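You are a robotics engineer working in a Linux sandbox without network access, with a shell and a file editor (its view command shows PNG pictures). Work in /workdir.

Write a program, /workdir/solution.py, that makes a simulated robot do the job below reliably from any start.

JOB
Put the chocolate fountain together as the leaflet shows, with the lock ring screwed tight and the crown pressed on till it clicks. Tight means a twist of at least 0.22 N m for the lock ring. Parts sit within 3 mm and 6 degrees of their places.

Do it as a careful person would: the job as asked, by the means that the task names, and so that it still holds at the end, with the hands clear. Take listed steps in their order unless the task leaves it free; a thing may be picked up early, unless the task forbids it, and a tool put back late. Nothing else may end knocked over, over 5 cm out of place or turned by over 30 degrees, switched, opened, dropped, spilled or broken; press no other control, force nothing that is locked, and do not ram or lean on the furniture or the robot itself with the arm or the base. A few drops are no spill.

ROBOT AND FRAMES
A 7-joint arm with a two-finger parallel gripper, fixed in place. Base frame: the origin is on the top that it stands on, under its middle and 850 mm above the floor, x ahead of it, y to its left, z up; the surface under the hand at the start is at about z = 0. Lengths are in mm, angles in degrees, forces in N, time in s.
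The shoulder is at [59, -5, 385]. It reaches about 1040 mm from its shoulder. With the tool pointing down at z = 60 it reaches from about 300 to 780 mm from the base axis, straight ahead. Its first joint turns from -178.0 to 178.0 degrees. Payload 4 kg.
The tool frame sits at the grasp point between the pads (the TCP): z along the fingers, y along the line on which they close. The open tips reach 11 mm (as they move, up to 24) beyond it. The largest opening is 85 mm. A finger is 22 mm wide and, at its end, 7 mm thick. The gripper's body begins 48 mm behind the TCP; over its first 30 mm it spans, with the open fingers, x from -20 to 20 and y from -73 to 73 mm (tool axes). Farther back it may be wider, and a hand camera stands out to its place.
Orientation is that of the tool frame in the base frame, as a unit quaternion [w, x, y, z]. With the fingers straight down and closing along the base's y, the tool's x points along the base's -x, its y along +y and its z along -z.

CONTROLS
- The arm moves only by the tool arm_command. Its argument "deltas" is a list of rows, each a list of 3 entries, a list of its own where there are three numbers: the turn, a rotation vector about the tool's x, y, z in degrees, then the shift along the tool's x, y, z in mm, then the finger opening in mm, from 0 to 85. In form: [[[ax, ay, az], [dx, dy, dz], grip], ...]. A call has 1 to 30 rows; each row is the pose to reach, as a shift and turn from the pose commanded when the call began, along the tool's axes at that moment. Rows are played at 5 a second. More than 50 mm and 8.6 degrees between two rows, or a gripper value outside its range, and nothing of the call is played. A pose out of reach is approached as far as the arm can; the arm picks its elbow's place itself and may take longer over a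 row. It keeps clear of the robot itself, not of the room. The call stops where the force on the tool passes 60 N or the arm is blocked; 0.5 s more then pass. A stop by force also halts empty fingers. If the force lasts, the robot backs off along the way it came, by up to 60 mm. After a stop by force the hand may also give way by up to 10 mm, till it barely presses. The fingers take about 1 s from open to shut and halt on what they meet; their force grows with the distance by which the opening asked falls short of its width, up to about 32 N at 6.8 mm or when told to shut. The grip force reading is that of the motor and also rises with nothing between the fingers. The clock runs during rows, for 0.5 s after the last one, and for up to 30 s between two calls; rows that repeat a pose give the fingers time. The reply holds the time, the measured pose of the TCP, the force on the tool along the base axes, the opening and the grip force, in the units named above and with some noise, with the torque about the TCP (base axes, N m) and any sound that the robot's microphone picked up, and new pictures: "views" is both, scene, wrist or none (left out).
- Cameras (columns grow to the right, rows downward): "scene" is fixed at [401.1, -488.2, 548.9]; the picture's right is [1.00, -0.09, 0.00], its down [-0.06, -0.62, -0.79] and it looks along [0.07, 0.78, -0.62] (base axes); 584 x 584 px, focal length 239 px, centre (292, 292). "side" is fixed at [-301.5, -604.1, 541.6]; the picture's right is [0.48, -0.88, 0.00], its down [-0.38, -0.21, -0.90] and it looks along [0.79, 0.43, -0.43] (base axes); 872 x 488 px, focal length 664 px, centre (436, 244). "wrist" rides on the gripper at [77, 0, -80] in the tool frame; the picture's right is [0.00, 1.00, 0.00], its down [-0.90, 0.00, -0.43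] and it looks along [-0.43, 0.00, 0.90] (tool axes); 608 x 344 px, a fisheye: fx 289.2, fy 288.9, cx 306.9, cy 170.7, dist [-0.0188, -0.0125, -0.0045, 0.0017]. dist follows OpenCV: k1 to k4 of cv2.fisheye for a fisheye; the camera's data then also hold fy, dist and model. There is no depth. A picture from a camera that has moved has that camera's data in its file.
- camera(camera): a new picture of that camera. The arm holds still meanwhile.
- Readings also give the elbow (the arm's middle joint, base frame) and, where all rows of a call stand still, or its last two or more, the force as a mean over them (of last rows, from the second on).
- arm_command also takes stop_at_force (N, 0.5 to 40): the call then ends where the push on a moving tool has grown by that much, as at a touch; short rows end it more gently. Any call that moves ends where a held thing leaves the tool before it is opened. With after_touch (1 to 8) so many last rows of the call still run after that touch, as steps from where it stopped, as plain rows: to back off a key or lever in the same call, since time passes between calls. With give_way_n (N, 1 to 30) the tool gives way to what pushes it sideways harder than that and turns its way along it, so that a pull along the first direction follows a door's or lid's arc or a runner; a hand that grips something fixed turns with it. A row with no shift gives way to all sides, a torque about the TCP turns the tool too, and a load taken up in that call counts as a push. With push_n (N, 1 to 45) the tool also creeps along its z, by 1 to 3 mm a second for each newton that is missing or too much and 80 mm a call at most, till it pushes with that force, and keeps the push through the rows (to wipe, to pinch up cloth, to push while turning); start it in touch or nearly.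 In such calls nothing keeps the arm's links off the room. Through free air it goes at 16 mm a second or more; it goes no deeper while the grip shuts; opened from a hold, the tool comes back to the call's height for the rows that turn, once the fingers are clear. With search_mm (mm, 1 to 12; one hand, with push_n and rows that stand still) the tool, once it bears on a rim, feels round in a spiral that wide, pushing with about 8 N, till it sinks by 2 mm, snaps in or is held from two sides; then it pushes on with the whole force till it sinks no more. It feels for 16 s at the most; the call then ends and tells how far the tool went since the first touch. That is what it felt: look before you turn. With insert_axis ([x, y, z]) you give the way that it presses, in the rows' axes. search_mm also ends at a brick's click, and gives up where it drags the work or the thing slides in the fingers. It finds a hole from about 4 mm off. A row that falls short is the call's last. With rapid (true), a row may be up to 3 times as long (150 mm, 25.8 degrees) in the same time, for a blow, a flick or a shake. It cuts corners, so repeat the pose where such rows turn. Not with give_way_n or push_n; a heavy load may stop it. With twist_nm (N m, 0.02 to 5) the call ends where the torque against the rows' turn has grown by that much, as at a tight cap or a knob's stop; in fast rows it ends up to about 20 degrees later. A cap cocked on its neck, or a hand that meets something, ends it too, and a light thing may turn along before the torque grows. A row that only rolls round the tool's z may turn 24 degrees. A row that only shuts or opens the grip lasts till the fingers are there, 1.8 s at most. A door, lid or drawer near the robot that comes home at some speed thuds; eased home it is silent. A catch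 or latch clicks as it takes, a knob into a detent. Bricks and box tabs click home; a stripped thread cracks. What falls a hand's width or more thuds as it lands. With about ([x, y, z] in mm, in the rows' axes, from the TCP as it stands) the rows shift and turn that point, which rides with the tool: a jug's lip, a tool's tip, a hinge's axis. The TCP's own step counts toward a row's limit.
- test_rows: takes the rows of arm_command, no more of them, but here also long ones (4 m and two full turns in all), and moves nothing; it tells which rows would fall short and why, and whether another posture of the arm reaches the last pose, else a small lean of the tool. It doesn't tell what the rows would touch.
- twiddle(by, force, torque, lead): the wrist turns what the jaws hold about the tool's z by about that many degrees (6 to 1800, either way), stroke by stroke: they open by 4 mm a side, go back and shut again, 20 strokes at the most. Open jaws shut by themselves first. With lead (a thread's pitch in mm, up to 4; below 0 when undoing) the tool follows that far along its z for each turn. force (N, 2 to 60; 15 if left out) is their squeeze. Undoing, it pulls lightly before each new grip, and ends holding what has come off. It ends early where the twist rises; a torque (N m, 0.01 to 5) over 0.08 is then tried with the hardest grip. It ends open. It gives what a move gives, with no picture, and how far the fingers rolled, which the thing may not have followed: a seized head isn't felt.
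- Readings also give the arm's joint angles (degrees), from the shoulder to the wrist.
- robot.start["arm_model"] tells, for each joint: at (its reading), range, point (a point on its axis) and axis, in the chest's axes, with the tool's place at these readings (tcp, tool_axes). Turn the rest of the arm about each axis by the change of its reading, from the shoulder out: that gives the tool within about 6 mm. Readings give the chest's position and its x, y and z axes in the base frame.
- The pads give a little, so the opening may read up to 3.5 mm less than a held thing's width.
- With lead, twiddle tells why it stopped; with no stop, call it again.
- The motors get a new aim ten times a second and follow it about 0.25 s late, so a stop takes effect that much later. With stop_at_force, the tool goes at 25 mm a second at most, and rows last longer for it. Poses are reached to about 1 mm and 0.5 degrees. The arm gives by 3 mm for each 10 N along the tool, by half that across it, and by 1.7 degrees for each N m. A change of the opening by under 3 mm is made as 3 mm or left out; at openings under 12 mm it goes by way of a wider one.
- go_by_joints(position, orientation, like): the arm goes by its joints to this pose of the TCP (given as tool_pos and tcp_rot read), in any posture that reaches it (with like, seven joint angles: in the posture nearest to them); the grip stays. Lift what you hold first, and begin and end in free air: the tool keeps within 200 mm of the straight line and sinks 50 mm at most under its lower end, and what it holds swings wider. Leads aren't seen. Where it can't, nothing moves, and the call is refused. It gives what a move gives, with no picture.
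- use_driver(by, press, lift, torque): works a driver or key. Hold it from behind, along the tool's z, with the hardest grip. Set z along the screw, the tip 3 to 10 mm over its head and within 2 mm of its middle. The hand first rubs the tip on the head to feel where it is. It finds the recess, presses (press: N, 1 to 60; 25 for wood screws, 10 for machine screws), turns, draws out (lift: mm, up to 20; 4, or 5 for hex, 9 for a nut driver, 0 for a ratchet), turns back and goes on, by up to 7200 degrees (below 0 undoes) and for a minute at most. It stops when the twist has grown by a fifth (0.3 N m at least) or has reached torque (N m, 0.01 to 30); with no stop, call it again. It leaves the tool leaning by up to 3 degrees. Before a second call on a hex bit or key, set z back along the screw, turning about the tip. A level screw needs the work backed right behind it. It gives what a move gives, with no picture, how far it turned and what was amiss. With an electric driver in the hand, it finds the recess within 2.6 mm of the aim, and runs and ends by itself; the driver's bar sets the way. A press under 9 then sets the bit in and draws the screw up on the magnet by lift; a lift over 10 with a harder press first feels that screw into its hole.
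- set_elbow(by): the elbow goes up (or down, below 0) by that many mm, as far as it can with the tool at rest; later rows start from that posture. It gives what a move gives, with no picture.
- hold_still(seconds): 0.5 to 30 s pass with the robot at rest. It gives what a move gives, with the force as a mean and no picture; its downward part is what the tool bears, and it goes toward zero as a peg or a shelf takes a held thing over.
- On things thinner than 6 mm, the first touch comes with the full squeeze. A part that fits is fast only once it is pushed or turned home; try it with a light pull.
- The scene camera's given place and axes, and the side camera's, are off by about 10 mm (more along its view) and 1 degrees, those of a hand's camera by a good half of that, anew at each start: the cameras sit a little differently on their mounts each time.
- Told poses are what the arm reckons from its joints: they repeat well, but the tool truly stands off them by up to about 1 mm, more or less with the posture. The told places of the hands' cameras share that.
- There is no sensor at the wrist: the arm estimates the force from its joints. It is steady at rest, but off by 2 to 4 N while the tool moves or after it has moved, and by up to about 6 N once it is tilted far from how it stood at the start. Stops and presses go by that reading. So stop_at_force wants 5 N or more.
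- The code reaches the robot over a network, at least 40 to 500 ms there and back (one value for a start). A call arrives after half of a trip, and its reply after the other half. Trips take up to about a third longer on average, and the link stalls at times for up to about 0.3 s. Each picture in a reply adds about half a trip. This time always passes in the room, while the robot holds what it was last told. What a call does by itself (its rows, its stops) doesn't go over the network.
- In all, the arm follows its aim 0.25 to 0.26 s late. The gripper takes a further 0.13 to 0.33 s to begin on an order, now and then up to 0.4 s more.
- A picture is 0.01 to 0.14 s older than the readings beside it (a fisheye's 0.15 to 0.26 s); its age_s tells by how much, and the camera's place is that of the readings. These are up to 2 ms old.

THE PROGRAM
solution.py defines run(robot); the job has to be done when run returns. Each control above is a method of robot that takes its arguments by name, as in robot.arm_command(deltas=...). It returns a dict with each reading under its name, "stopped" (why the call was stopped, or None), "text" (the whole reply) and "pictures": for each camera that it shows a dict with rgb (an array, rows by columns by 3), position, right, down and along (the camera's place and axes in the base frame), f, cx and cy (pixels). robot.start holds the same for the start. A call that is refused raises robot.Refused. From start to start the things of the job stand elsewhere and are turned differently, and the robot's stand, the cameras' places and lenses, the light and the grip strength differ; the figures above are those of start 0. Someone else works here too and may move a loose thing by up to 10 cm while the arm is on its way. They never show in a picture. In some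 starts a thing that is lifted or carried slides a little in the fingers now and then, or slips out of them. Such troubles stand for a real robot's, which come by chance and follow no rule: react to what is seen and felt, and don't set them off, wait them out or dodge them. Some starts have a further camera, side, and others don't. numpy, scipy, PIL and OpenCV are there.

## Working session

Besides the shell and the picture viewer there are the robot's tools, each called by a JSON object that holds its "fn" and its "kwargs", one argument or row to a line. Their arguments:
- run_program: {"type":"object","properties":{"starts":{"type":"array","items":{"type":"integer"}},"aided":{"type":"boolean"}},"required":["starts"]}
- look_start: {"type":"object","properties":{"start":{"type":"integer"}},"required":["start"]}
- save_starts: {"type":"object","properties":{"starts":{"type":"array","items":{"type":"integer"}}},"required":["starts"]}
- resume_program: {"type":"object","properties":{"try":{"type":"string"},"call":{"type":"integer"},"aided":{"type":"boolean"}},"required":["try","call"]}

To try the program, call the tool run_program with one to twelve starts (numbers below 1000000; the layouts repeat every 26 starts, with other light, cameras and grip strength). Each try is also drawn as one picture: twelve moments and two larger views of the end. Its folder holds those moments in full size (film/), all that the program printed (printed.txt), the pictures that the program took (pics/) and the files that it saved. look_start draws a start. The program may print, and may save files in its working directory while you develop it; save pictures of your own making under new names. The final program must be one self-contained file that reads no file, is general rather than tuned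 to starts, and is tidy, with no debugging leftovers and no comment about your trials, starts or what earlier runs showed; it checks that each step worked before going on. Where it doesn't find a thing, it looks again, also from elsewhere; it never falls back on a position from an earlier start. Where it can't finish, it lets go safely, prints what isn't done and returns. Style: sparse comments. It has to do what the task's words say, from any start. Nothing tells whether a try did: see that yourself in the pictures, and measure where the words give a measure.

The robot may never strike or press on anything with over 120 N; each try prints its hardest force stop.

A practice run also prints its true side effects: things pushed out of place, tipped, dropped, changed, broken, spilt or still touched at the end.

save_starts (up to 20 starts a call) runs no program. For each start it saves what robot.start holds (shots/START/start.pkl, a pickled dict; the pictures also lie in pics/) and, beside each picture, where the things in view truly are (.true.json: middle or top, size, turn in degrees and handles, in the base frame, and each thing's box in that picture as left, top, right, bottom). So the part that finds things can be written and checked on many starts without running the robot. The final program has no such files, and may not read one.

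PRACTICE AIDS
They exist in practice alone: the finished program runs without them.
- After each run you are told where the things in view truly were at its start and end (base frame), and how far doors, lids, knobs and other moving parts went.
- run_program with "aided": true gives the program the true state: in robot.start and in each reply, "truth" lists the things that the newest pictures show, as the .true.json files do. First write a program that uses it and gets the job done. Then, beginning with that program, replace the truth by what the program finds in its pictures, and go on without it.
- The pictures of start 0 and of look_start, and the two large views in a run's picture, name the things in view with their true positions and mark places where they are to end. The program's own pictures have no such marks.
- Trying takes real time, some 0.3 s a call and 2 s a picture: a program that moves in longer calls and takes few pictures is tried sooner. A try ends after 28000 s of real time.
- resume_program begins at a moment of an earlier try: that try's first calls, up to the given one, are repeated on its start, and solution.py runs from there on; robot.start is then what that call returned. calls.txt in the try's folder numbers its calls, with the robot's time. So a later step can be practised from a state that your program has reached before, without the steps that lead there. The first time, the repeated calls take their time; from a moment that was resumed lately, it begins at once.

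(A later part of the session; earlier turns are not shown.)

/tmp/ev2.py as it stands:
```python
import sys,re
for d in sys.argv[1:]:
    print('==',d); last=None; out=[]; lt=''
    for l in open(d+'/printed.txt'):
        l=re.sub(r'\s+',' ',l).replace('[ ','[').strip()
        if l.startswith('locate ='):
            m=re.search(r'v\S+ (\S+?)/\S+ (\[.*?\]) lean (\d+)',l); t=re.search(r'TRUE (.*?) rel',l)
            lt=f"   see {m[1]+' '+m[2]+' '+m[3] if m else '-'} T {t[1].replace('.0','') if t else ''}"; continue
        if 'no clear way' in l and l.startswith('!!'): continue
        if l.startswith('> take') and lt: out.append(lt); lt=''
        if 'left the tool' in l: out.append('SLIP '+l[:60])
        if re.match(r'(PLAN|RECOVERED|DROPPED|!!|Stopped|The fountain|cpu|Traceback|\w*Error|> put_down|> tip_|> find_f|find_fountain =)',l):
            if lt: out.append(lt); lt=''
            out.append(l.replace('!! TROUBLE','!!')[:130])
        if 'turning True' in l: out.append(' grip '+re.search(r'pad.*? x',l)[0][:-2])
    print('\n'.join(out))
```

{"fn": "run_program", "kwargs": {
  "starts": [8,3],
  "aided": true
}}

```text
start 8: the program ran to its end; ended at 672 s after 320 calls; force stops 0; side effects: none; picture: runs/037_start8/film.png
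truly, at the start (base frame, mm): fountain base middle [440.0, -234.0, 48.0], turned 6.0 degrees; fountain basin middle [241.0, -195.0, 18.0], turned -2.0 degrees; fountain auger middle [100.0, -263.0, 78.0], turned 0.0 degrees; fountain column middle [100.0, -173.0, 80.0], turned 0.0 degrees; large fountain tier middle [614.0, -241.0, 18.0], turned -2.0 degrees; medium fountain tier middle [798.0, -210.0, 17.0], turned -110.0 degrees; small fountain tier middle [655.0, -109.0, 16.0], turned -62.0 degrees; lock ring middle [392.0, -62.0, 7.0], turned 7.0 degrees; fountain crown middle [764.0, -85.0, 12.0], turned -50.0 degrees; fountain leaflet middle [351.0, 117.0, 133.0], turned 1.0 degrees
truly, at the end (base frame, mm): fountain base middle [440.0, -234.0, 48.0], turned 6.0 degrees; fountain basin middle [440.0, -230.0, 88.0], turned -25.0 degrees; fountain auger middle [100.0, -263.0, 78.0], turned 0.0 degrees; fountain column middle [100.0, -173.0, 80.0], turned 0.0 degrees; large fountain tier middle [614.0, -241.0, 18.0], turned -2.0 degrees; medium fountain tier middle [798.0, -210.0, 17.0], turned -110.0 degrees; small fountain tier middle [655.0, -109.0, 16.0], turned -62.0 degrees; lock ring middle [235.0, -223.0, 7.0], turned -75.0 degrees; fountain crown middle [763.0, -84.0, 12.0], turned -150.0 degrees

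start 3: the program ran to its end; ended at 1508 s after 629 calls; force stops 0; side effects: none; picture: runs/037_start3/film.png
truly, at the start (base frame, mm): fountain base middle [612.0, 160.0, 48.0], turned -178.0 degrees; fountain basin middle [799.0, 175.0, 18.0], turned -178.0 degrees; fountain auger middle [950.0, 213.0, 78.0], turned 180.0 degrees; fountain column middle [667.0, -14.0, 72.0], turned 140.0 degrees; large fountain tier middle [444.0, 202.0, 18.0], turned -105.0 degrees; medium fountain tier middle [299.0, 199.0, 17.0], turned 179.0 degrees; small fountain tier middle [423.0, -15.0, 15.0], turned -1.0 degrees; lock ring middle [547.0, 19.0, 7.0], turned 115.0 degrees; fountain crown middle [311.0, 83.0, 12.0], turned 57.0 degrees
truly, at the end (base frame, mm): fountain base middle [612.0, 160.0, 48.0], turned -178.0 degrees; fountain basin middle [612.0, 156.0, 88.0], turned 161.0 degrees; fountain auger middle [950.0, 213.0, 78.0], turned 180.0 degrees; fountain column middle [667.0, -14.0, 72.0], turned 140.0 degrees; large fountain tier middle [444.0, 202.0, 18.0], turned -105.0 degrees; medium fountain tier middle [299.0, 199.0, 17.0], turned 179.0 degrees; small fountain tier middle [423.0, -15.0, 15.0], turned -1.0 degrees; lock ring middle [547.0, 19.0, 7.0], turned 66.0 degrees; fountain crown middle [310.0, 84.0, 12.0], turned 57.0 degrees
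```

```bash
cd /workdir; python3 /tmp/ev2.py runs/037_start8 runs/037_start3; tail -20 runs/037_start8/printed.txt; echo ------; tail -20 runs/037_start3/printed.txt
```

```text
== runs/037_start8
 grip pad [-0. -0. -4.1] z [7.1 0. 7.1]
> put_down
   see - T [235, -223, 7] tilt 180
!! the lock ring cannot be found
Stopped the lock ring cannot be found
> put_down
   see 6.0 [237.6 -143.7 10.6] 0 T [237, -145, 10] tilt 0
RECOVERED crown 0
> put_down
Traceback (most recent call last):
cpu 132 views 73
== runs/037_start3
 grip pad [-0. -0. -2.] z [2.6 0. 9.7]
> put_down
   see 6.4 [546.2 18.3 6.8] 0 T [547, 19, 7] tilt 0
 grip pad [-0. -0. -2.] z [2.6 0. 9.7]
> put_down
   see 6.1 [545.6 18.6 6.6] 1 T [547, 19, 7] tilt 0
 grip pad [-0. -0. -2.] z [2.6 0. 9.7]
> put_down
   see 6.1 [545.8 18.3 6.4] 1 T [547, 19, 7] tilt 0
 grip pad [-0. -0. -2.] z [2.6 0. 9.7]
> put_down
   see 6.3 [545.1 17.6 6.9] 0 T [546, 19, 7] tilt 0
 grip pad [-0. -0. -2.] z [2.6 0. 9.7]
> put_down
   see 5.8 [545.4 17.5 6.6] 1 T [546, 19, 7] tilt 0
 grip pad [-0. -0. -2.] z [2.6 0. 9.7]
> put_down
   see 6.1 [545.2 18.4 6.6] 1 T [547, 19, 7] tilt 0
 grip pad [-0. -0. -2.] z [2.6 0. 9.7]
> put_down
   see 6.1 [545.8 17.7 6.7] 1 T [547, 19, 7] tilt 0
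 grip pad [-0. -0. -2.] z [2.6 0. 9.7]
> put_down
!! the lock ring does not get onto its seat
Stopped the lock ring does not get onto its seat
> put_down
   see 6.3 [310.2 82.6 11.8] 0 T [311, 84, 12] tilt 0
RECOVERED crown 0
> put_down
Traceback (most recent call last):
cpu 221 views 120
   #319 arm_c 5 {'stop_at_force': 20} t660.0 p[759.9, -86.5, 84.2] F[-0.7, -2.6, -1.0] gap 74.1 q3 -0.8  
Traceback (most recent call last):
  File "solution.py", line 1663, in _g
    try: return _f(self, *a)
                ~~^^^^^^^^^^
  File "solution.py", line 1456, in mount
    self.put_on(shape)
    ~~~~~~~~~~~^^^^^^^
  File "solution.py", line 1683, in _put2
    self.put_down(); raise _Done()
                     ^^^^^^^^^^^^^
<run_path>._Done

> withdraw 
   #320 arm_c 12 {'stop_at_force': 20} t671.6 p[759.1, -86.4, 360.3] F[-0.5, -2.4, 1.1] gap 74.1 q3 6.5  
cpu 132 views 73



                                                                                                                                                                                                                                                                                                                                                                                                                                                                                                                                                                                                                                                                                                                                                                                                                                                                                                                                                                                                                                                                                                                                                                                                                                                                                                                                                                                                                                                                                                                                                                            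                                                                                                                                                                                                                                                                                                                                                                                                                                                                                                                                                                                                                                                                                                                                                                                                                                                                                                                                                                                                                                                                                                                                                                                                                                                                                                                                                                                                                                                                                                                                            
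------
   #628 arm_c 5 {'stop_at_force': 20} t1496.4 p[312.4, 86.8, 84.5] F[-0.6, 0.4, -1.8] gap 74.0 q3 21.7  
Traceback (most recent call last):
  File "solution.py", line 1663, in _g
    try: return _f(self, *a)
                ~~^^^^^^^^^^
  File "solution.py", line 1456, in mount
    self.put_on(shape)
    ~~~~~~~~~~~^^^^^^^
  File "solution.py", line 1683, in _put2
    self.put_down(); raise _Done()
                     ^^^^^^^^^^^^^
<run_path>._Done

> withdraw 
   #629 arm_c 12 {'stop_at_force': 20} t1508.1 p[311.9, 87.9, 360.3] F[-0.5, 1.6, -1.2] gap 74.0 q3 30.8  
cpu 221 views 120



                                                                                                                                                                                                                                                                                                                                                                                                                                                                                                                                                                                                                                                                                                                                                                                                                                                                                                                                                                                                                                                                                                                                                                                                                                                                                                                                                                                                                                                                                                                                                                                                                                                                                                                                                                                                                                                                      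                                                                                                                                                                                                                                                                                                                                                                                                                                                                                                                                                                                                                                                                                                                                                                                                                                                                                                                                                                                                                                                                                                                                                                                                                                                  
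```

```bash
cd /workdir; cat dev/build.sh; cat dev/quick.py; wc -l dev/p*.py
```

```text
#!/bin/bash
cd /workdir
if [ "$1" = final ]; then cat dev/p[0-9]_*.py > solution.py; else cat dev/p[0-9]_*.py dev/dbg.py $1 > solution.py; fi
python3 -c "import ast;ast.parse(open('/workdir/solution.py').read())"; wc -l solution.py


# ---- practice harness: turns the ring and the crown over on purpose, then lets the program right them
class _Done(Exception): pass
_put1, _search1 = Job.put_on, Job.search
def _put2(self, shape):
    if shape in (BASIN, RING): return _put1(self, shape)
    self.look(); print('RECOVERED', shape.name, _true(shape) and _true(shape)['tilt'])
    self.put_down(); raise _Done()
def _search(self, shape):
    _state['searches'] = _state.get('searches', 0) + 1
    if _state['searches'] > 9 or len(_state['views']) > 150: raise RuntimeError('enough')
    return _search1(self, shape)
Job.put_on, Job.search = _put2, _search
def _run0(robot):
    global mounting_grips
    job = Job(robot); job.survey(); job.mount(BASIN)
    ring = job.parts[RING]; job.parts[RING] = Solid(RING, ring.at(14), -UP + [1e-3, 0, 0]); job.ring_inverted = True
    try: job.mount(RING); job.screw_ring(); print('RING', _true(RING))
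    except Trouble as t: print('Stopped', t)
    keep = mounting_grips; mounting_grips = lambda shape: [(0, grip_across(STEPS[CROWN], -38))]
    seat, Job.plan_seat = Job.plan_seat, lambda *a: (0, None)
    job.take(CROWN); mounting_grips = keep; Job.plan_seat = seat
    job.held = Solid(CROWN, job.held.at(20), -job.held.axis); job.put_down()
    try: job.mount(CROWN)
    except _Done: pass
    job.withdraw()
   65 dev/p0_head.py
  125 dev/p1_shapes.py
   87 dev/p2_view.py
  105 dev/p3_fit.py
  161 dev/p4_find.py
   88 dev/p5_calib.py
  201 dev/p6_room.py
   81 dev/p7_arm.py
  635 dev/p8_job.py
 1548 total
```

```bash
cd /workdir; cat dev/p8_job.py
```

```text
# ---------------------------------------------------------------- grips

# low: height of the finger tips on the part; width: what they close on; leans: of the hand, the best first;
# over: height of the foot when it is clear over the fountain; snug: where its close fit begins; seat: where it ends.
Step = namedtuple("Step", "low width leans over snug seat")
STEPS = {
    BASIN: Step(11, 4, (0, 15, 30), 112, 95, 70),
    RING: Step(3, 58, (0, 12, 25), 106, 95, 82),
    AUGER: Step(97, 24, (0, 15, 27, 58), 116, 96, 78),
    COLUMN: Step(115.5, 32, (15, 0, 58, 27), 230, 200, 78),
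    LARGE: Step(22.7, 51.7, (45,), 226, 142, 109.3),
    MEDIUM: Step(19.6, 45.6, (45, 35, 25), 226, 176, 145.3),
    SMALL: Step(18, 39.7, (45, 35, 25), 250, 209, 177.8),
    CROWN: Step(3, 48, (0, 12, 25, 38), 232, 222, 213),
}
HOLDS = {  # height and width of the places where a lying part can be held
    RING: [(7, 58)],
    AUGER: [(88, 24), (62, 24), (110, 24), (38, 24), (16, 24)],
    COLUMN: [(67, 44), (100, 38), (130, 32), (34, 50)],
    CROWN: [(17, 48)],
}
TIERS = LARGE, MEDIUM, SMALL
RING_HOME, CROWN_HOME = 73.0, 212.0
WALL_FLARE, LIP_SLOPE = 8.5, 162.0
LIFT = 55.0
CROSSING = 24.0

# pad: the middle of the pads; axes: the tool's, both in the part's frame; spare: it serves only to right or move the part.
Grip = namedtuple("Grip", "pad axes width opening spare")


def pad_depth(lean):
    return 11 * (abs(math.sin(math.radians(lean))) + abs(math.cos(math.radians(lean))))


def grip_across(step, lean):
    return Grip(UP * (step.low + pad_depth(lean)), hand_frame(0, lean), step.width, step.width + 26, False)


def mounting_grips(shape):
    """The ways to hold a part for putting it on, each with its cost: across it or, the basin, by its wall."""
    step = STEPS[shape]
    for rank, lean in enumerate(step.leans):
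        if shape is not BASIN:
            yield 4 * rank, grip_across(step, lean)
        for side in (1, -1) if shape is BASIN else ():
            height = step.low + pad_depth(lean)
            pad = np.array([0, side * (84.1 + height * math.tan(math.radians(WALL_FLARE))), height])
            yield 4 * rank, Grip(pad, turn([-side * WALL_FLARE, 0, 0]) @ hand_frame(0, lean), step.width, 30, False)


def spare_grips(part):
    """The ways to pick up a part that has fallen or is hard to get at: across it or, a tier, by the lip of its skirt."""
    shape, fallen = part.shape, lean_of(part.axis) > 30
    for side, lean in product((1, -1), (0, 15, -15)) if shape in TIERS and fallen else ():
        pad = np.array([0, side * (shape.radius - 2.7), 11 - pad_depth(lean)])
        yield 40 + abs(lean), Grip(pad, turn([-side * LIP_SLOPE, 0, 0]) @ hand_frame(0, lean), 4, 20, True)
    for rank, (height, width) in enumerate(HOLDS.get(shape, ()) if fallen else ()):
        for lean, side in product((60, 80, 42, 102, 122), (1, -1)):
            yield 40 + 6 * rank, Grip(UP * height, hand_frame(0, side * lean), width, width + 16, True)
    if shape in (RING, CROWN) and fallen:
        width = 58 if shape is RING else 40
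        for lean in (135, 140, 150, 165, -125, -140):
            yield 40, Grip(UP * (11.5 - pad_depth(lean)), hand_frame(0, lean), width, width + 20, True)
    elif shape in (RING, CROWN):
        for lean in (-15, -30, 45, 55):
            yield 60, grip_across(STEPS[shape], lean)._replace(spare=True)


def grasp_pose(part, grip, heading):
    """The tool's place and axes for a grip, raised if the closed fingers would reach the part's floor."""
    spin = part.axes @ turn(UP * heading)
    axes, tip = spin @ grip.axes, tip_length(grip.width)
    place = part.foot + spin @ grip.pad - axes[:, 2] * (tip - 11)
    tips = corners((-11, 11), (-grip.width / 2 - 7, grip.width / 2 + 7), (tip,)) @ axes[2] + place[2]
    return place + UP * np.clip(part.bottom + 2 - tips.min(), 0, 6), axes


def into_tool(part, place, axes):
    return Solid(part.shape, (part.foot - place) @ axes, part.axis @ axes)


def out_of_tool(held, place, axes):
    return Solid(held.shape, place + axes @ held.foot, axes @ held.axis)


def pose_for(held, foot, axes, axis=UP):
    """The tool's pose, with axes near these, that has the held part's foot there and its axis along that one."""
    frame = upright(axis)
    axes = frame @ upright(axes @ held.axis @ frame).T @ frame.T @ axes
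    return foot - axes @ held.foot, axes


def away(axes):
    """The steepest way up in the plane of the pads."""
    return unit(UP - axes[:, 1] * axes[2, 1])


def beside(joints, shift):
    """Joint angles in the same posture with the tool shifted."""
    place, axes, _ = forward(joints)
    return solve(place + shift, axes, joints[2], np.sign(joints[5]))


def cheapest(options):
    return min(options, key=lambda option: option[0], default=(math.inf, None))


# ---------------------------------------------------------------- the job

def station(azimuth, radius):
    """Joint angles for a look down from above the table."""
    lean = np.interp(radius, (335, 620), (15, 40))
    return solve(SHOULDER * [1, 1, 0] + level(azimuth) * radius + UP * 390, hand_frame(azimuth, lean), 0, 1)


def outward(part):
    """The heading from the robot to a part."""
    return math.degrees(math.atan2(part.foot[1], part.foot[0] - SHOULDER[0]))


class Job:
    def __init__(self, robot):
        self.robot, self.arm, self.room = robot, Arm(robot), Room(robot.start)
        self.parts = self.room.parts
        self.built = [BASE]
        self.error = np.zeros(6)
        self.grip = self.held = self.last_seen = None
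        self.homes, self.tried, self.ring_inverted = {}, [], False

    # ---- getting about and looking

    def travel(self, goal, lowest=0.0):
        skip = (self.held.shape,) if self.held else ()
        route = partial(self.room.route, self.arm.joints, goal, body_of(self.arm.gap, self.held), skip)
        ways = goal is not None and (route(lowest) or route(leaving=True))
        if not ways:
            raise Trouble("there is no clear way for the arm")
        for way in ways:
            self.arm.follow(way)

    def look(self):
        return View(self.arm.stay(1, views="wrist"), self.error)

    def look_from(self, stations):
        self.arm.set_grip(85)
        views = []
        for joints in stations:
            self.travel(joints, 200)
            views.append(self.look())
        return views

    def look_at(self, target):
        """Views of a place from above and from four sides."""
        views = []
        for side in [UP] + [unit(UP + 0.6 * level(azimuth)) for azimuth in range(45, 360, 90)]:
            eye = target + side * (370 - target[2]) / side[2]
            frames = [upright(side) @ hand_frame(heading, CAMERA_TILT) for heading in range(0, 360, 30)]
            _, joints = cheapest(self.room.posture(eye - axes @ CAMERA_AT, axes, (), body_of(85), near=self.arm.joints)
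                                 for axes in frames)
            with suppress(Trouble):
                views += self.look_from([joints])
        return views

    def look_round(self, aside=0.0):
        views = []
        for joints in ([station(azimuth + aside, 335 + 3 * abs(aside)) for azimuth in range(-80, 81, 32)]
                       + [station(azimuth + aside, 620 + 3 * aside) for azimuth in range(40, -41, -20)]):
            with suppress(Trouble):
                views += self.look_from([joints])
        return views

    def survey(self):
        shapes, views = [BASE, *STEPS], []
        for aside in (0, 10, -10):
            views += self.look_round(aside)
            self.error = calibrate_on_texture(views)
            for wanted in ((BASE, BASIN), shapes):
                found = identify(views, wanted)
                low = [part for shape, part in found.items() if not shape.tall]
                self.error = calibrate_on_parts(views, low, self.error)
            if len(found) == len(shapes):
                break
        else:
            raise Trouble("the " + " and the ".join(shape.name for shape in shapes if shape not in found) + " cannot be found")
        self.parts.update({shape: confirm(views, part).solid for shape, part in found.items()})
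        self.homes = {shape: self.parts[shape].foot for shape in STEPS if not shape.tall}
        self.room.furnish(standing_points(views))
        base = self.parts[BASE]
        close = self.look_from([solve(base.at(200), hand_frame(outward(base) + spin), 0, 1) for spin in (0, 120, -120)])
        self.error = calibrate_on_parts(views + close, low, self.error)
        self.parts[BASE] = fit(close, base, 6, 0.3).solid

    def locate(self, views, shape, area, askew):
        """Fits of a part within the area that lie apart from one another, the most convincing first."""
        if not views:
            return []
        known, base, step = list(self.parts.values()), self.parts[BASE], STEPS[shape]
        fits = on_table(views, shape, known, area, askew)
        if np.linalg.norm(np.clip(base.foot[:2], *area) - base.foot[:2]) < 40 and max(map(evidence, fits), default=0) < 7:
            fits += on_fountain(views, shape, known, base, np.arange(step.seat, step.over, 9))
        best = []
        for found in sorted(fits, key=evidence, reverse=True):
            if evidence(found) > 1 and all(np.linalg.norm(found.solid.middle - b.solid.middle) > 50 for b in best):
                best.append(found)
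        return best

    def sightings(self, shape):
        """Fits of a lost part, each from a close look at a likely place: near where it was, then all over the table."""
        last = self.last_seen * [1, 1, 0] + UP * min(self.last_seen[2], 60)
        near, views, seen = (last[:2] - 280, last[:2] + 280), self.look_at(last), []
        for area, askew in ((near, False), (TABLE, False), (near, True)):
            views += self.look_round() if area is TABLE else []
            for guess in self.locate(views, shape, area, askew)[:3]:
                there = guess.solid.middle
                if all(np.linalg.norm(there - old) > 25 for old in seen):
                    seen.append(there)
                    yield from self.locate(self.look_at(there), shape, (there[:2] - 50, there[:2] + 50), True)[:1]

    def search(self, shape):
        """Finds a part that is not where it was, however it lies; a doubtful place counts less each time it is tried."""
        best, part = -math.inf, None
        for found in self.sightings(shape):
            rating = evidence(found) - 0.6 * sum(np.linalg.norm(found.solid.middle - old) < 20 for old in self.tried)
            if evidence(found) > 4:
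                part = found.solid
                break
            if evidence(found) > (1.8 if shape.tall else 3.2) and rating > best:
                best, part = rating, found.solid
        if part is None:
            raise Trouble(f"the {shape.name} cannot be found")
        if shape is RING and (part.axis[2] < 0) != self.ring_inverted:  # its faces look alike
            part = Solid(RING, part.at(RING.height), -part.axis)
        self.parts[shape] = part
        self.tried.append(part.middle)

    def fountain(self):
        return [self.parts[shape] for shape in self.built]

    def others(self, shape):
        return [part for part in self.parts.values() if part.shape is not shape
                and np.linalg.norm((part.foot - self.arm.place)[:2]) < 250]

    def shift_fountain(self, by):
        for shape in self.built:
            self.parts[shape] = self.parts[shape].moved(by)

    def measure_fountain(self, view, others=()):
        """Follows small shifts of the fountain; False if it is not where it was."""
        shift, support, count = fit_together(view, self.fountain(), 6, others)
        if support > 0.33 and count > (130 if BASIN in self.built else 25):
            self.shift_fountain(shift)
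        return support > 0.33 or count <= 25

    def find_fountain(self):
        """Looks for the fountain past the part in the hand."""
        arm, widest = self.arm, self.parts[BASIN if BASIN in self.built else BASE]
        above, axes = widest.foot * [1, 1, 0] + UP * max(260, arm.place[2] + 30), arm.axes
        body, views = body_of(arm.gap, self.held), []
        for azimuth in range(0, 360, 60):
            _, joints = self.room.posture(above + level(azimuth) * 110, axes, (), body, (self.held.shape,), arm.joints)
            if joints is not None:
                self.travel(joints, above[2])
                views.append(without(self.look(), [out_of_tool(self.held, arm.place, arm.axes)], True))
        finder = Finder(views, above[:2] - 130, above[:2] + 130)
        guesses = finder.matches(widest.moved(-widest.foot * [1, 1, 0])) if views else []
        found = max(try_guesses(views, guesses, (), 3, 0), key=evidence, default=None)
        if found is None or evidence(found) < 2.5:
            raise Trouble("the fountain cannot be found")
        self.shift_fountain(found.solid.foot - widest.foot)

    # ---- choosing the grip

    def plan_seat(self, held, opening, near):
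        """The cost of the best way to hold this part over the fountain, and the joint angles there."""
        step, body = STEPS[held.shape], body_of(opening, held)
        seat, rise = self.parts[BASE].at(step.seat), step.over + CROSSING - step.seat
        poses = [pose_for(held, seat, turn(UP * spin) @ forward(near)[1]) for spin in range(0, 360, 20)]
        cost, joints = cheapest(self.room.posture(*pose, (rise / 2, rise + 5), body, (held.shape, *self.built), near)
                                for pose in poses)
        return cost, None if joints is None else beside(joints, UP * rise)

    def plan_rest(self, held, opening, near):
        """The same for setting it down where a part stood, as nearly upright as the grip allows."""
        shape, body, homes = held.shape, body_of(opening, held), np.array(list(self.homes.values()))
        spots = [home for owner, home in self.homes.items() if owner is shape or owner in self.built]
        tipping = unit(np.cross(held.axis, [1e-6, 0, -1]))
        for lean in (0, 90) if shape.tall else (0, 25, 45, 56, 79) if shape in TIERS else (0, 25, 45, 56, 68, 79, 180):
            options = []
            leads = (shape.radius, 10) if shape in TIERS and lean > 60 else (0,)
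            for spot, heading, lead in product(spots, range(0, 360, 30), leads):
                axes = turn(UP * heading) @ upright(turn(tipping * lean) @ held.axis).T
                part = out_of_tool(held, np.zeros(3), axes)
                middle = (spot + part.axis * lead)[:2]
                if (middle > homes.min(0)[:2] - 40).all() and (middle < homes.max(0)[:2] + 40).all():
                    place = [*(middle - part.middle[:2]), (22 if lean == 68 else 4) - part.bottom]
                    cost, joints = self.room.posture(place, axes, (LIFT, 2 * LIFT), body, (shape,), near)
                    options.append((cost + leads[0] - lead, joints))
            cost, joints = cheapest(options)
            if joints is not None:
                return cost + 3 * lean, beside(joints, UP * LIFT)
< truncated lines 304-334 >
...axis) < 5 and not self.over_fountain(part)
        rise, doubt = 0.3 if shape.tall and standing else 1.0, 0.0 if standing else 0.1
        views = [self.look()]
        found = fit(views, part, 7 if standing else 3, rise, 1.0, self.others(shape))
        if found.support < 0.42 - doubt:
            raise Trouble(f"the {shape.name} is not where it was")
        if not arm.move(*pose_for(held, found.solid.foot, arm.aim[1], found.solid.axis), step=5, stop_at_force=8):
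            raise Trouble(f"the fingers met something at the {shape.name}")
        views.append(self.look())
        if fit(views[1:], found.solid, 2, rise, others=self.others(shape)).support < 0.35 - doubt:
            raise Trouble(f"the {shape.name} is not between the fingers")
        part = self.parts[shape] = fit(views, found.solid, 2, rise, 1.0, self.others(shape)).solid
        place, axes = pose_for(held, part.foot, arm.aim[1], part.axis)
        if np.linalg.norm(place - arm.aim[0]) > 0.8:
            arm.move(place, axes)
        arm.set_grip(max(0, self.grip.width - 10))
        arm.stay()
        self.held = into_tool(part, arm.place, arm.axes)
        self.check_hold(7)
        lift = STEPS[shape].over + 8 - part.bottom if self.over_fountain(part) else 45 if shape.tall else 28
        if arm.shift(UP * 12, step=4, stop_at_force=20):
            arm.shift(UP * lift, step=12)
        self.check_hold()

    def over_fountain(self, part):
        return np.linalg.norm((part.middle - self.parts[BASE].foot)[:2]) < BASIN.radius and part.middle[2] > BASE.height / 2

    def holding(self, slack=3.5):
        return self.held is not None and self.arm.gap > 1 and abs(self.arm.gap - self.grip.width + 0.5) < slack

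    def check_hold(self, slack=3.5):
        if not self.holding(slack):
            raise Trouble(f"the {self.held.shape.name} is not in the hand")

    def measure_held(self, view):
        """Where the part is in the hand, in case it has slid or swung between the fingers."""
        shape, fountain = self.held.shape, self.fountain()
        pinch = UP * (tip_length(self.arm.gap) - 11)
        span = 6 if shape is BASIN else 1.2 if shape.tall else 2
        best = fit([view], out_of_tool(self.held, *view.tool), span, 0.7, 0.4, fountain)
        rating = best.support + 0.07
        for swing in (0, 2.5, -2.5, 5, -5, 8, -8, 12, -12, 17, -17, 23, -23):
            spin = turn([0, swing, 0])
            guess = out_of_tool(Solid(shape, pinch + spin @ (self.held.foot - pinch), spin @ self.held.axis), *view.tool)
            for slide in (0, 4, 8, 12, 16, -4, -8) if rating < 0.85 - 0.02 * abs(swing) or rating < 0.55 else ():
                found = fit([view], guess.moved(-UP * slide), span, 1.5, 1.0, fountain)
                worth = found.support - 0.002 * abs(slide) - 0.003 * abs(swing)
                if worth > rating:
                    best, rating = found, worth
        if best.support < 0.35:
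            raise Trouble(f"the {shape.name} is not seen in the hand")
        self.held = into_tool(best.solid, *view.tool)
        return best.solid

    # ---- putting it on

    def carry(self, shape):
        """Brings the part over the fountain; up to the basin it stays low, where a fall does little harm."""
        arm, centre = self.arm, self.parts[BASE].foot
        _, over = self.plan_seat(self.held, self.grip.opening, arm.joints)
        if over is None:
            raise Trouble(f"the {shape.name} cannot be brought over the fountain")
        foot = out_of_tool(self.held, arm.place, arm.axes).foot
        back, body = (foot - centre) * [1, 1, 0], body_of(arm.gap, self.held)
        distances = np.arange(BASIN.radius + shape.radius + 24, np.linalg.norm(back) - 20, 30) if shape is not BASIN else ()
        for distance, aside, share in product(distances, (0, 20, -20, 40, -40), (1, 0.7, 0.35, 0)):
            joints = arm.joints + (over - arm.joints) * share
            goal = centre + turn(UP * aside) @ unit(back) * distance + UP * foot[2]
            short = solve(*pose_for(self.held, goal, forward(joints)[1]), joints[2], np.sign(joints[5]))
            if play(short) > 0 and self.room.clearance(short, body, (shape,)) > 21:
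                ways = self.room.route(arm.joints, short, body, (shape,), highest=arm.place[2] + 45, arches=())
                if ways:
                    for way in ways:
                        arm.follow(way)
                    break
        self.travel(over, forward(over)[0][2] if shape is BASIN else 0)

    def aim(self, shape):
        """Holds the part upright over the fountain; returns the point on the axis at table level."""
        sure = False
        for _ in range(5):
            self.check_hold()
            view = self.look()
            part = self.measure_held(view)
            if not self.measure_fountain(view, [part]) and not sure:
                self.find_fountain()
                self.carry(shape)
                sure = True
                continue
            origin = self.parts[BASE].foot.copy()
            if COLUMN in self.built:
                origin[:2] = fit([view], self.parts[COLUMN], 1.5, 0.3, 0.1, [part]).solid.at(COLUMN.height)[:2]
            goal = origin + UP * STEPS[shape].over
            self.arm.move(*pose_for(self.held, goal, self.arm.aim[1]), step=10)
            if np.linalg.norm(part.foot - goal) < 3 and lean_of(part.axis) < 1.5:
                break
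        return origin

    def held_height(self, origin):
        return out_of_tool(self.held, self.arm.place, self.arm.axes).foot[2] - origin[2]

    def sink(self, shape, origin, steer):
        """Goes down till the part bears on something, slowly where it may catch."""
        arm, step = self.arm, STEPS[shape]
        for height, pace in ((step.snug + 9, 5), (step.snug + 3, 2), (step.snug - 4, 1.2),
                             (step.seat + 14, 4), (step.seat + 3, 2), (step.seat - 9, 1)):
            drop = self.held_height(origin) - height
            if drop > 1:
                pose = (pose_for(self.held, origin + UP * height, arm.aim[1]) if steer and height > step.snug
                        else (arm.aim[0] - UP * drop,))
                if not arm.move(*pose, step=pace, stop_at_force=6):
                    break
        self.check_hold()

    def lower(self, shape, origin):
        """Lets the part down the axis, feeling for the fit where it catches; True when it is on its seat."""
        arm, step = self.arm, STEPS[shape]
        home = step.seat + (13 if shape.tall else 2.5)
        for searches in range(3):
            self.sink(shape, origin, searches == 0)
            if self.held_height(origin) > home:
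                self.measure_held(self.look())
            if self.held_height(origin) < home:
                return True
            if searches < 2:
                arm.stay(search_mm=3, push_n=8, insert_axis=(-UP @ arm.axes).tolist())
        return False

    def put_on(self, shape):
        arm, step = self.arm, STEPS[shape]
        self.carry(shape)
        for _ in range(3):
            origin = self.aim(shape)
            if self.lower(shape, origin):
                break
            arm.shift(UP * (step.over + 3 - self.held_height(origin)), step=10)
        else:
            raise Trouble(f"the {shape.name} does not go on")
        if shape is RING and self.held_height(origin) < step.seat - 2.7:
            self.ring_inverted = True
            raise Trouble("the lock ring slides past the thread: it is upside down")
        arm.set_grip(self.grip.opening)
        self.held = None
        arm.shift(UP * (step.over - step.seat + 10))
        self.parts[shape] = Solid(shape, origin + UP * step.seat)
        self.check_seat(shape, step.seat)

    def seated(self, part, height):
        offset = part.middle - self.parts[BASE].at(height + part.shape.height / 2)
        return np.linalg.norm(offset[:2]) < 4.5 and abs(offset[2]) < 2.8 and lean_of(part.axis) < 4.5

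    def check_seat(self, shape, height):
        view, below = self.look(), [part for part in self.fountain() if part.shape is not shape]
        self.measure_fountain(view, [] if shape in self.built else [self.parts[shape]])
        found = fit([view], Solid(shape, self.parts[BASE].at(height)), 3, 2.0, 1.5, below)
        if found.support < 0.36 or found.count < 40 or not self.seated(found.solid, height):
            raise Trouble(f"the {shape.name} is not seen on its seat")

    # ---- when a part goes astray

    def put_down(self):
        """Sets the held part on the table."""
        arm = self.arm
        self.travel(self.plan_rest(self.held, self.grip.opening, arm.joints)[1], arm.place[2] + 40)
        arm.shift(-UP * (LIFT - 18), step=8, stop_at_force=8)
        arm.shift(-UP * min(26, out_of_tool(self.held, arm.place, arm.axes).bottom), step=2, stop_at_force=6)
        part = out_of_tool(self.held, arm.place, arm.axes)
        self.ring_inverted &= not self.grip.spare or lean_of(part.axis) > 90
        if part.shape in TIERS and lean_of(part.axis) > 60:
            self.tip_over(part)
        self.let_go(part.shape)

    def tip_over(self, tier):
        """Draws the top of a tier that stands on its edge back, and lets it slide off the finger the right way up."""
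        arm = self.arm
        edge, ahead = tier.skin[tier.skin[:, 2].argmin()], arm.axes[:, 2] * 18
        spoke, hinge = arm.place + ahead - edge, unit(np.cross(tier.axis, UP))
        for angle in (12, 24, 34):
            arm.move(edge + turn(hinge * angle) @ spoke - ahead - UP, step=3, stop_at_force=20)
        lip, start = arm.place + ahead, arm.axes
        for angle, opening, back in ((25, 18, 10), (60, 40, 35)):
            axes = turn(-hinge * angle) @ start
            arm.set_grip(opening)
            arm.move(lip - unit(ahead) * back - axes[:, 2] * 18, axes, step=4, spin_step=3, stop_at_force=15)

    def let_go(self, shape):
        """Opens the hand and draws it back; where the part is, then has to be found out."""
        arm, part = self.arm, self.parts.pop(shape)
        self.last_seen = (out_of_tool(self.held, arm.place, arm.axes) if self.held else part).middle
        self.held = None
        if self.grip:
            arm.set_grip(max(arm.grip, self.grip.opening))
            if self.grip.spare:
                arm.shift(-arm.axes[:, 2] * 35, step=3, stop_at_force=15)
        room = partial(self.room.clearance, body=body_of(arm.gap))
        if room(straight(arm.joints, arm.place + UP * LIFT, arm.axes)[-1]) > min(8, room(arm.joints) - 1) or arm.place[2] < 120:
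            arm.shift(UP * LIFT, step=12, stop_at_force=20)

    def mount(self, shape):
        seat = STEPS[shape].seat
        for _ in range(8):
            if shape not in self.parts:
                self.search(shape)
            try:
                if not self.seated(self.parts[shape], seat):
                    self.take(shape)
                    if self.grip.spare:
                        self.put_down()
                        continue
                    self.put_on(shape)
                self.parts[shape] = Solid(shape, self.parts[BASE].at(seat))
                self.built.append(shape)
                return
            except Trouble as trouble:
                print(f"Once more, as {trouble}.")
                self.free_hand(shape)
        raise Trouble(f"the {shape.name} does not get onto its seat")

    def free_hand(self, shape):
        if self.holding():
            part = out_of_tool(self.held, self.arm.place, self.arm.axes)
            if self.over_fountain(part) and part.bottom < STEPS[shape].over:
                self.arm.shift(UP * (STEPS[shape].over + CROSSING - part.bottom), step=10, stop_at_force=20)
            with suppress(Trouble):
                self.put_down()
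                return
        if self.holding():
            raise Trouble(f"the {shape.name} cannot be set down")
        self.let_go(shape)

    # ---- making it fast

    def screw_ring(self):
        arm, ring = self.arm, self.parts[RING]
        place, axes = grasp_pose(ring, grip_across(STEPS[RING], 0), outward(ring))
        self.travel(solve(place + UP * 40, axes, 0, 1))
        arm.set_grip(72)
        arm.move(place + UP * 1.5, axes, step=10)
        for _ in range(5):
            if "rose" in arm.note(self.robot.twiddle(by=1300, force=15, torque=0.3, lead=3))["text"] and self.tighten():
                break
        else:
            raise Trouble("the lock ring does not get tight")
        arm.shift(UP * 45)
        self.parts[RING] = Solid(RING, self.parts[BASE].at(RING_HOME))
        self.check_seat(RING, RING_HOME)

    def tighten(self):
        """A last turn of the ring; True if it took well over the twist that is asked for."""
        arm = self.arm
        arm.grip, idle, twists = arm.gap, arm.reading["torque"][2], []
        arm.set_grip(0)
        arm.stay(3, push_n=12)
        arm.move(arm.aim[0], arm.aim[1] @ turn(UP * 28), spin_step=1, push_n=12, twist_nm=0.5)
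        while len(twists) < 2 or len(twists) < 4 and max(twists) < 0.6:
            arm.move(arm.aim[0], arm.aim[1] @ turn(UP * 2.5), spin_step=0.5, push_n=12)
            twists.append(arm.reading["torque"][2] - idle)
        arm.set_grip(72)
        return max(twists) > 0.4

    def press_crown(self):
        arm, crown = self.arm, self.parts[CROWN]
        place, axes = crown.at(CROWN.height + tip_length(38)), hand_frame(outward(crown))
        self.travel(solve(place + UP * 25, axes, 0, 1))
        arm.set_grip(38)
        arm.move(place + UP * 5, axes)
        arm.clicked = False
        for force in (24, 34, 45, 45):
            if not arm.clicked:
                arm.shift(-UP * 10, step=1, stop_at_force=5)
                arm.stay(12, push_n=force)
                arm.move(place + UP * 5, axes, step=3)
        arm.set_grip(60)
        arm.move(place + UP * 50, axes)
        if not arm.clicked:
            raise Trouble("the crown does not click")
        self.check_seat(CROWN, CROWN_HOME)

    def withdraw(self):
        """Leaves the hand empty and high; a part that it still holds is lowered onto what is below."""
        arm = self.arm
        if self.holding():
            arm.shift(-UP * out_of_tool(self.held, arm.place, arm.axes).bottom, step=4, stop_at_force=6)
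            arm.set_grip(self.grip.opening)
        arm.shift(UP * max(0, 360 - arm.place[2]), stop_at_force=20)


def run(robot):
    job = Job(robot)
    steps = [("find the parts", job.survey)]
    for shape in STEPS:
        steps.append((f"put on the {shape.name}", partial(job.mount, shape)))
        steps += [("screw the lock ring tight", job.screw_ring)] * (shape is RING)
    steps.append(("press the crown on", job.press_crown))
    try:
        while steps:
            steps[0][1]()
            del steps[0]
        print("The fountain is put together.")
    except Exception as trouble:
        print(f"Stopped, as {trouble}. Not done: {', '.join(name for name, _ in steps)}.")
    job.withdraw()
```

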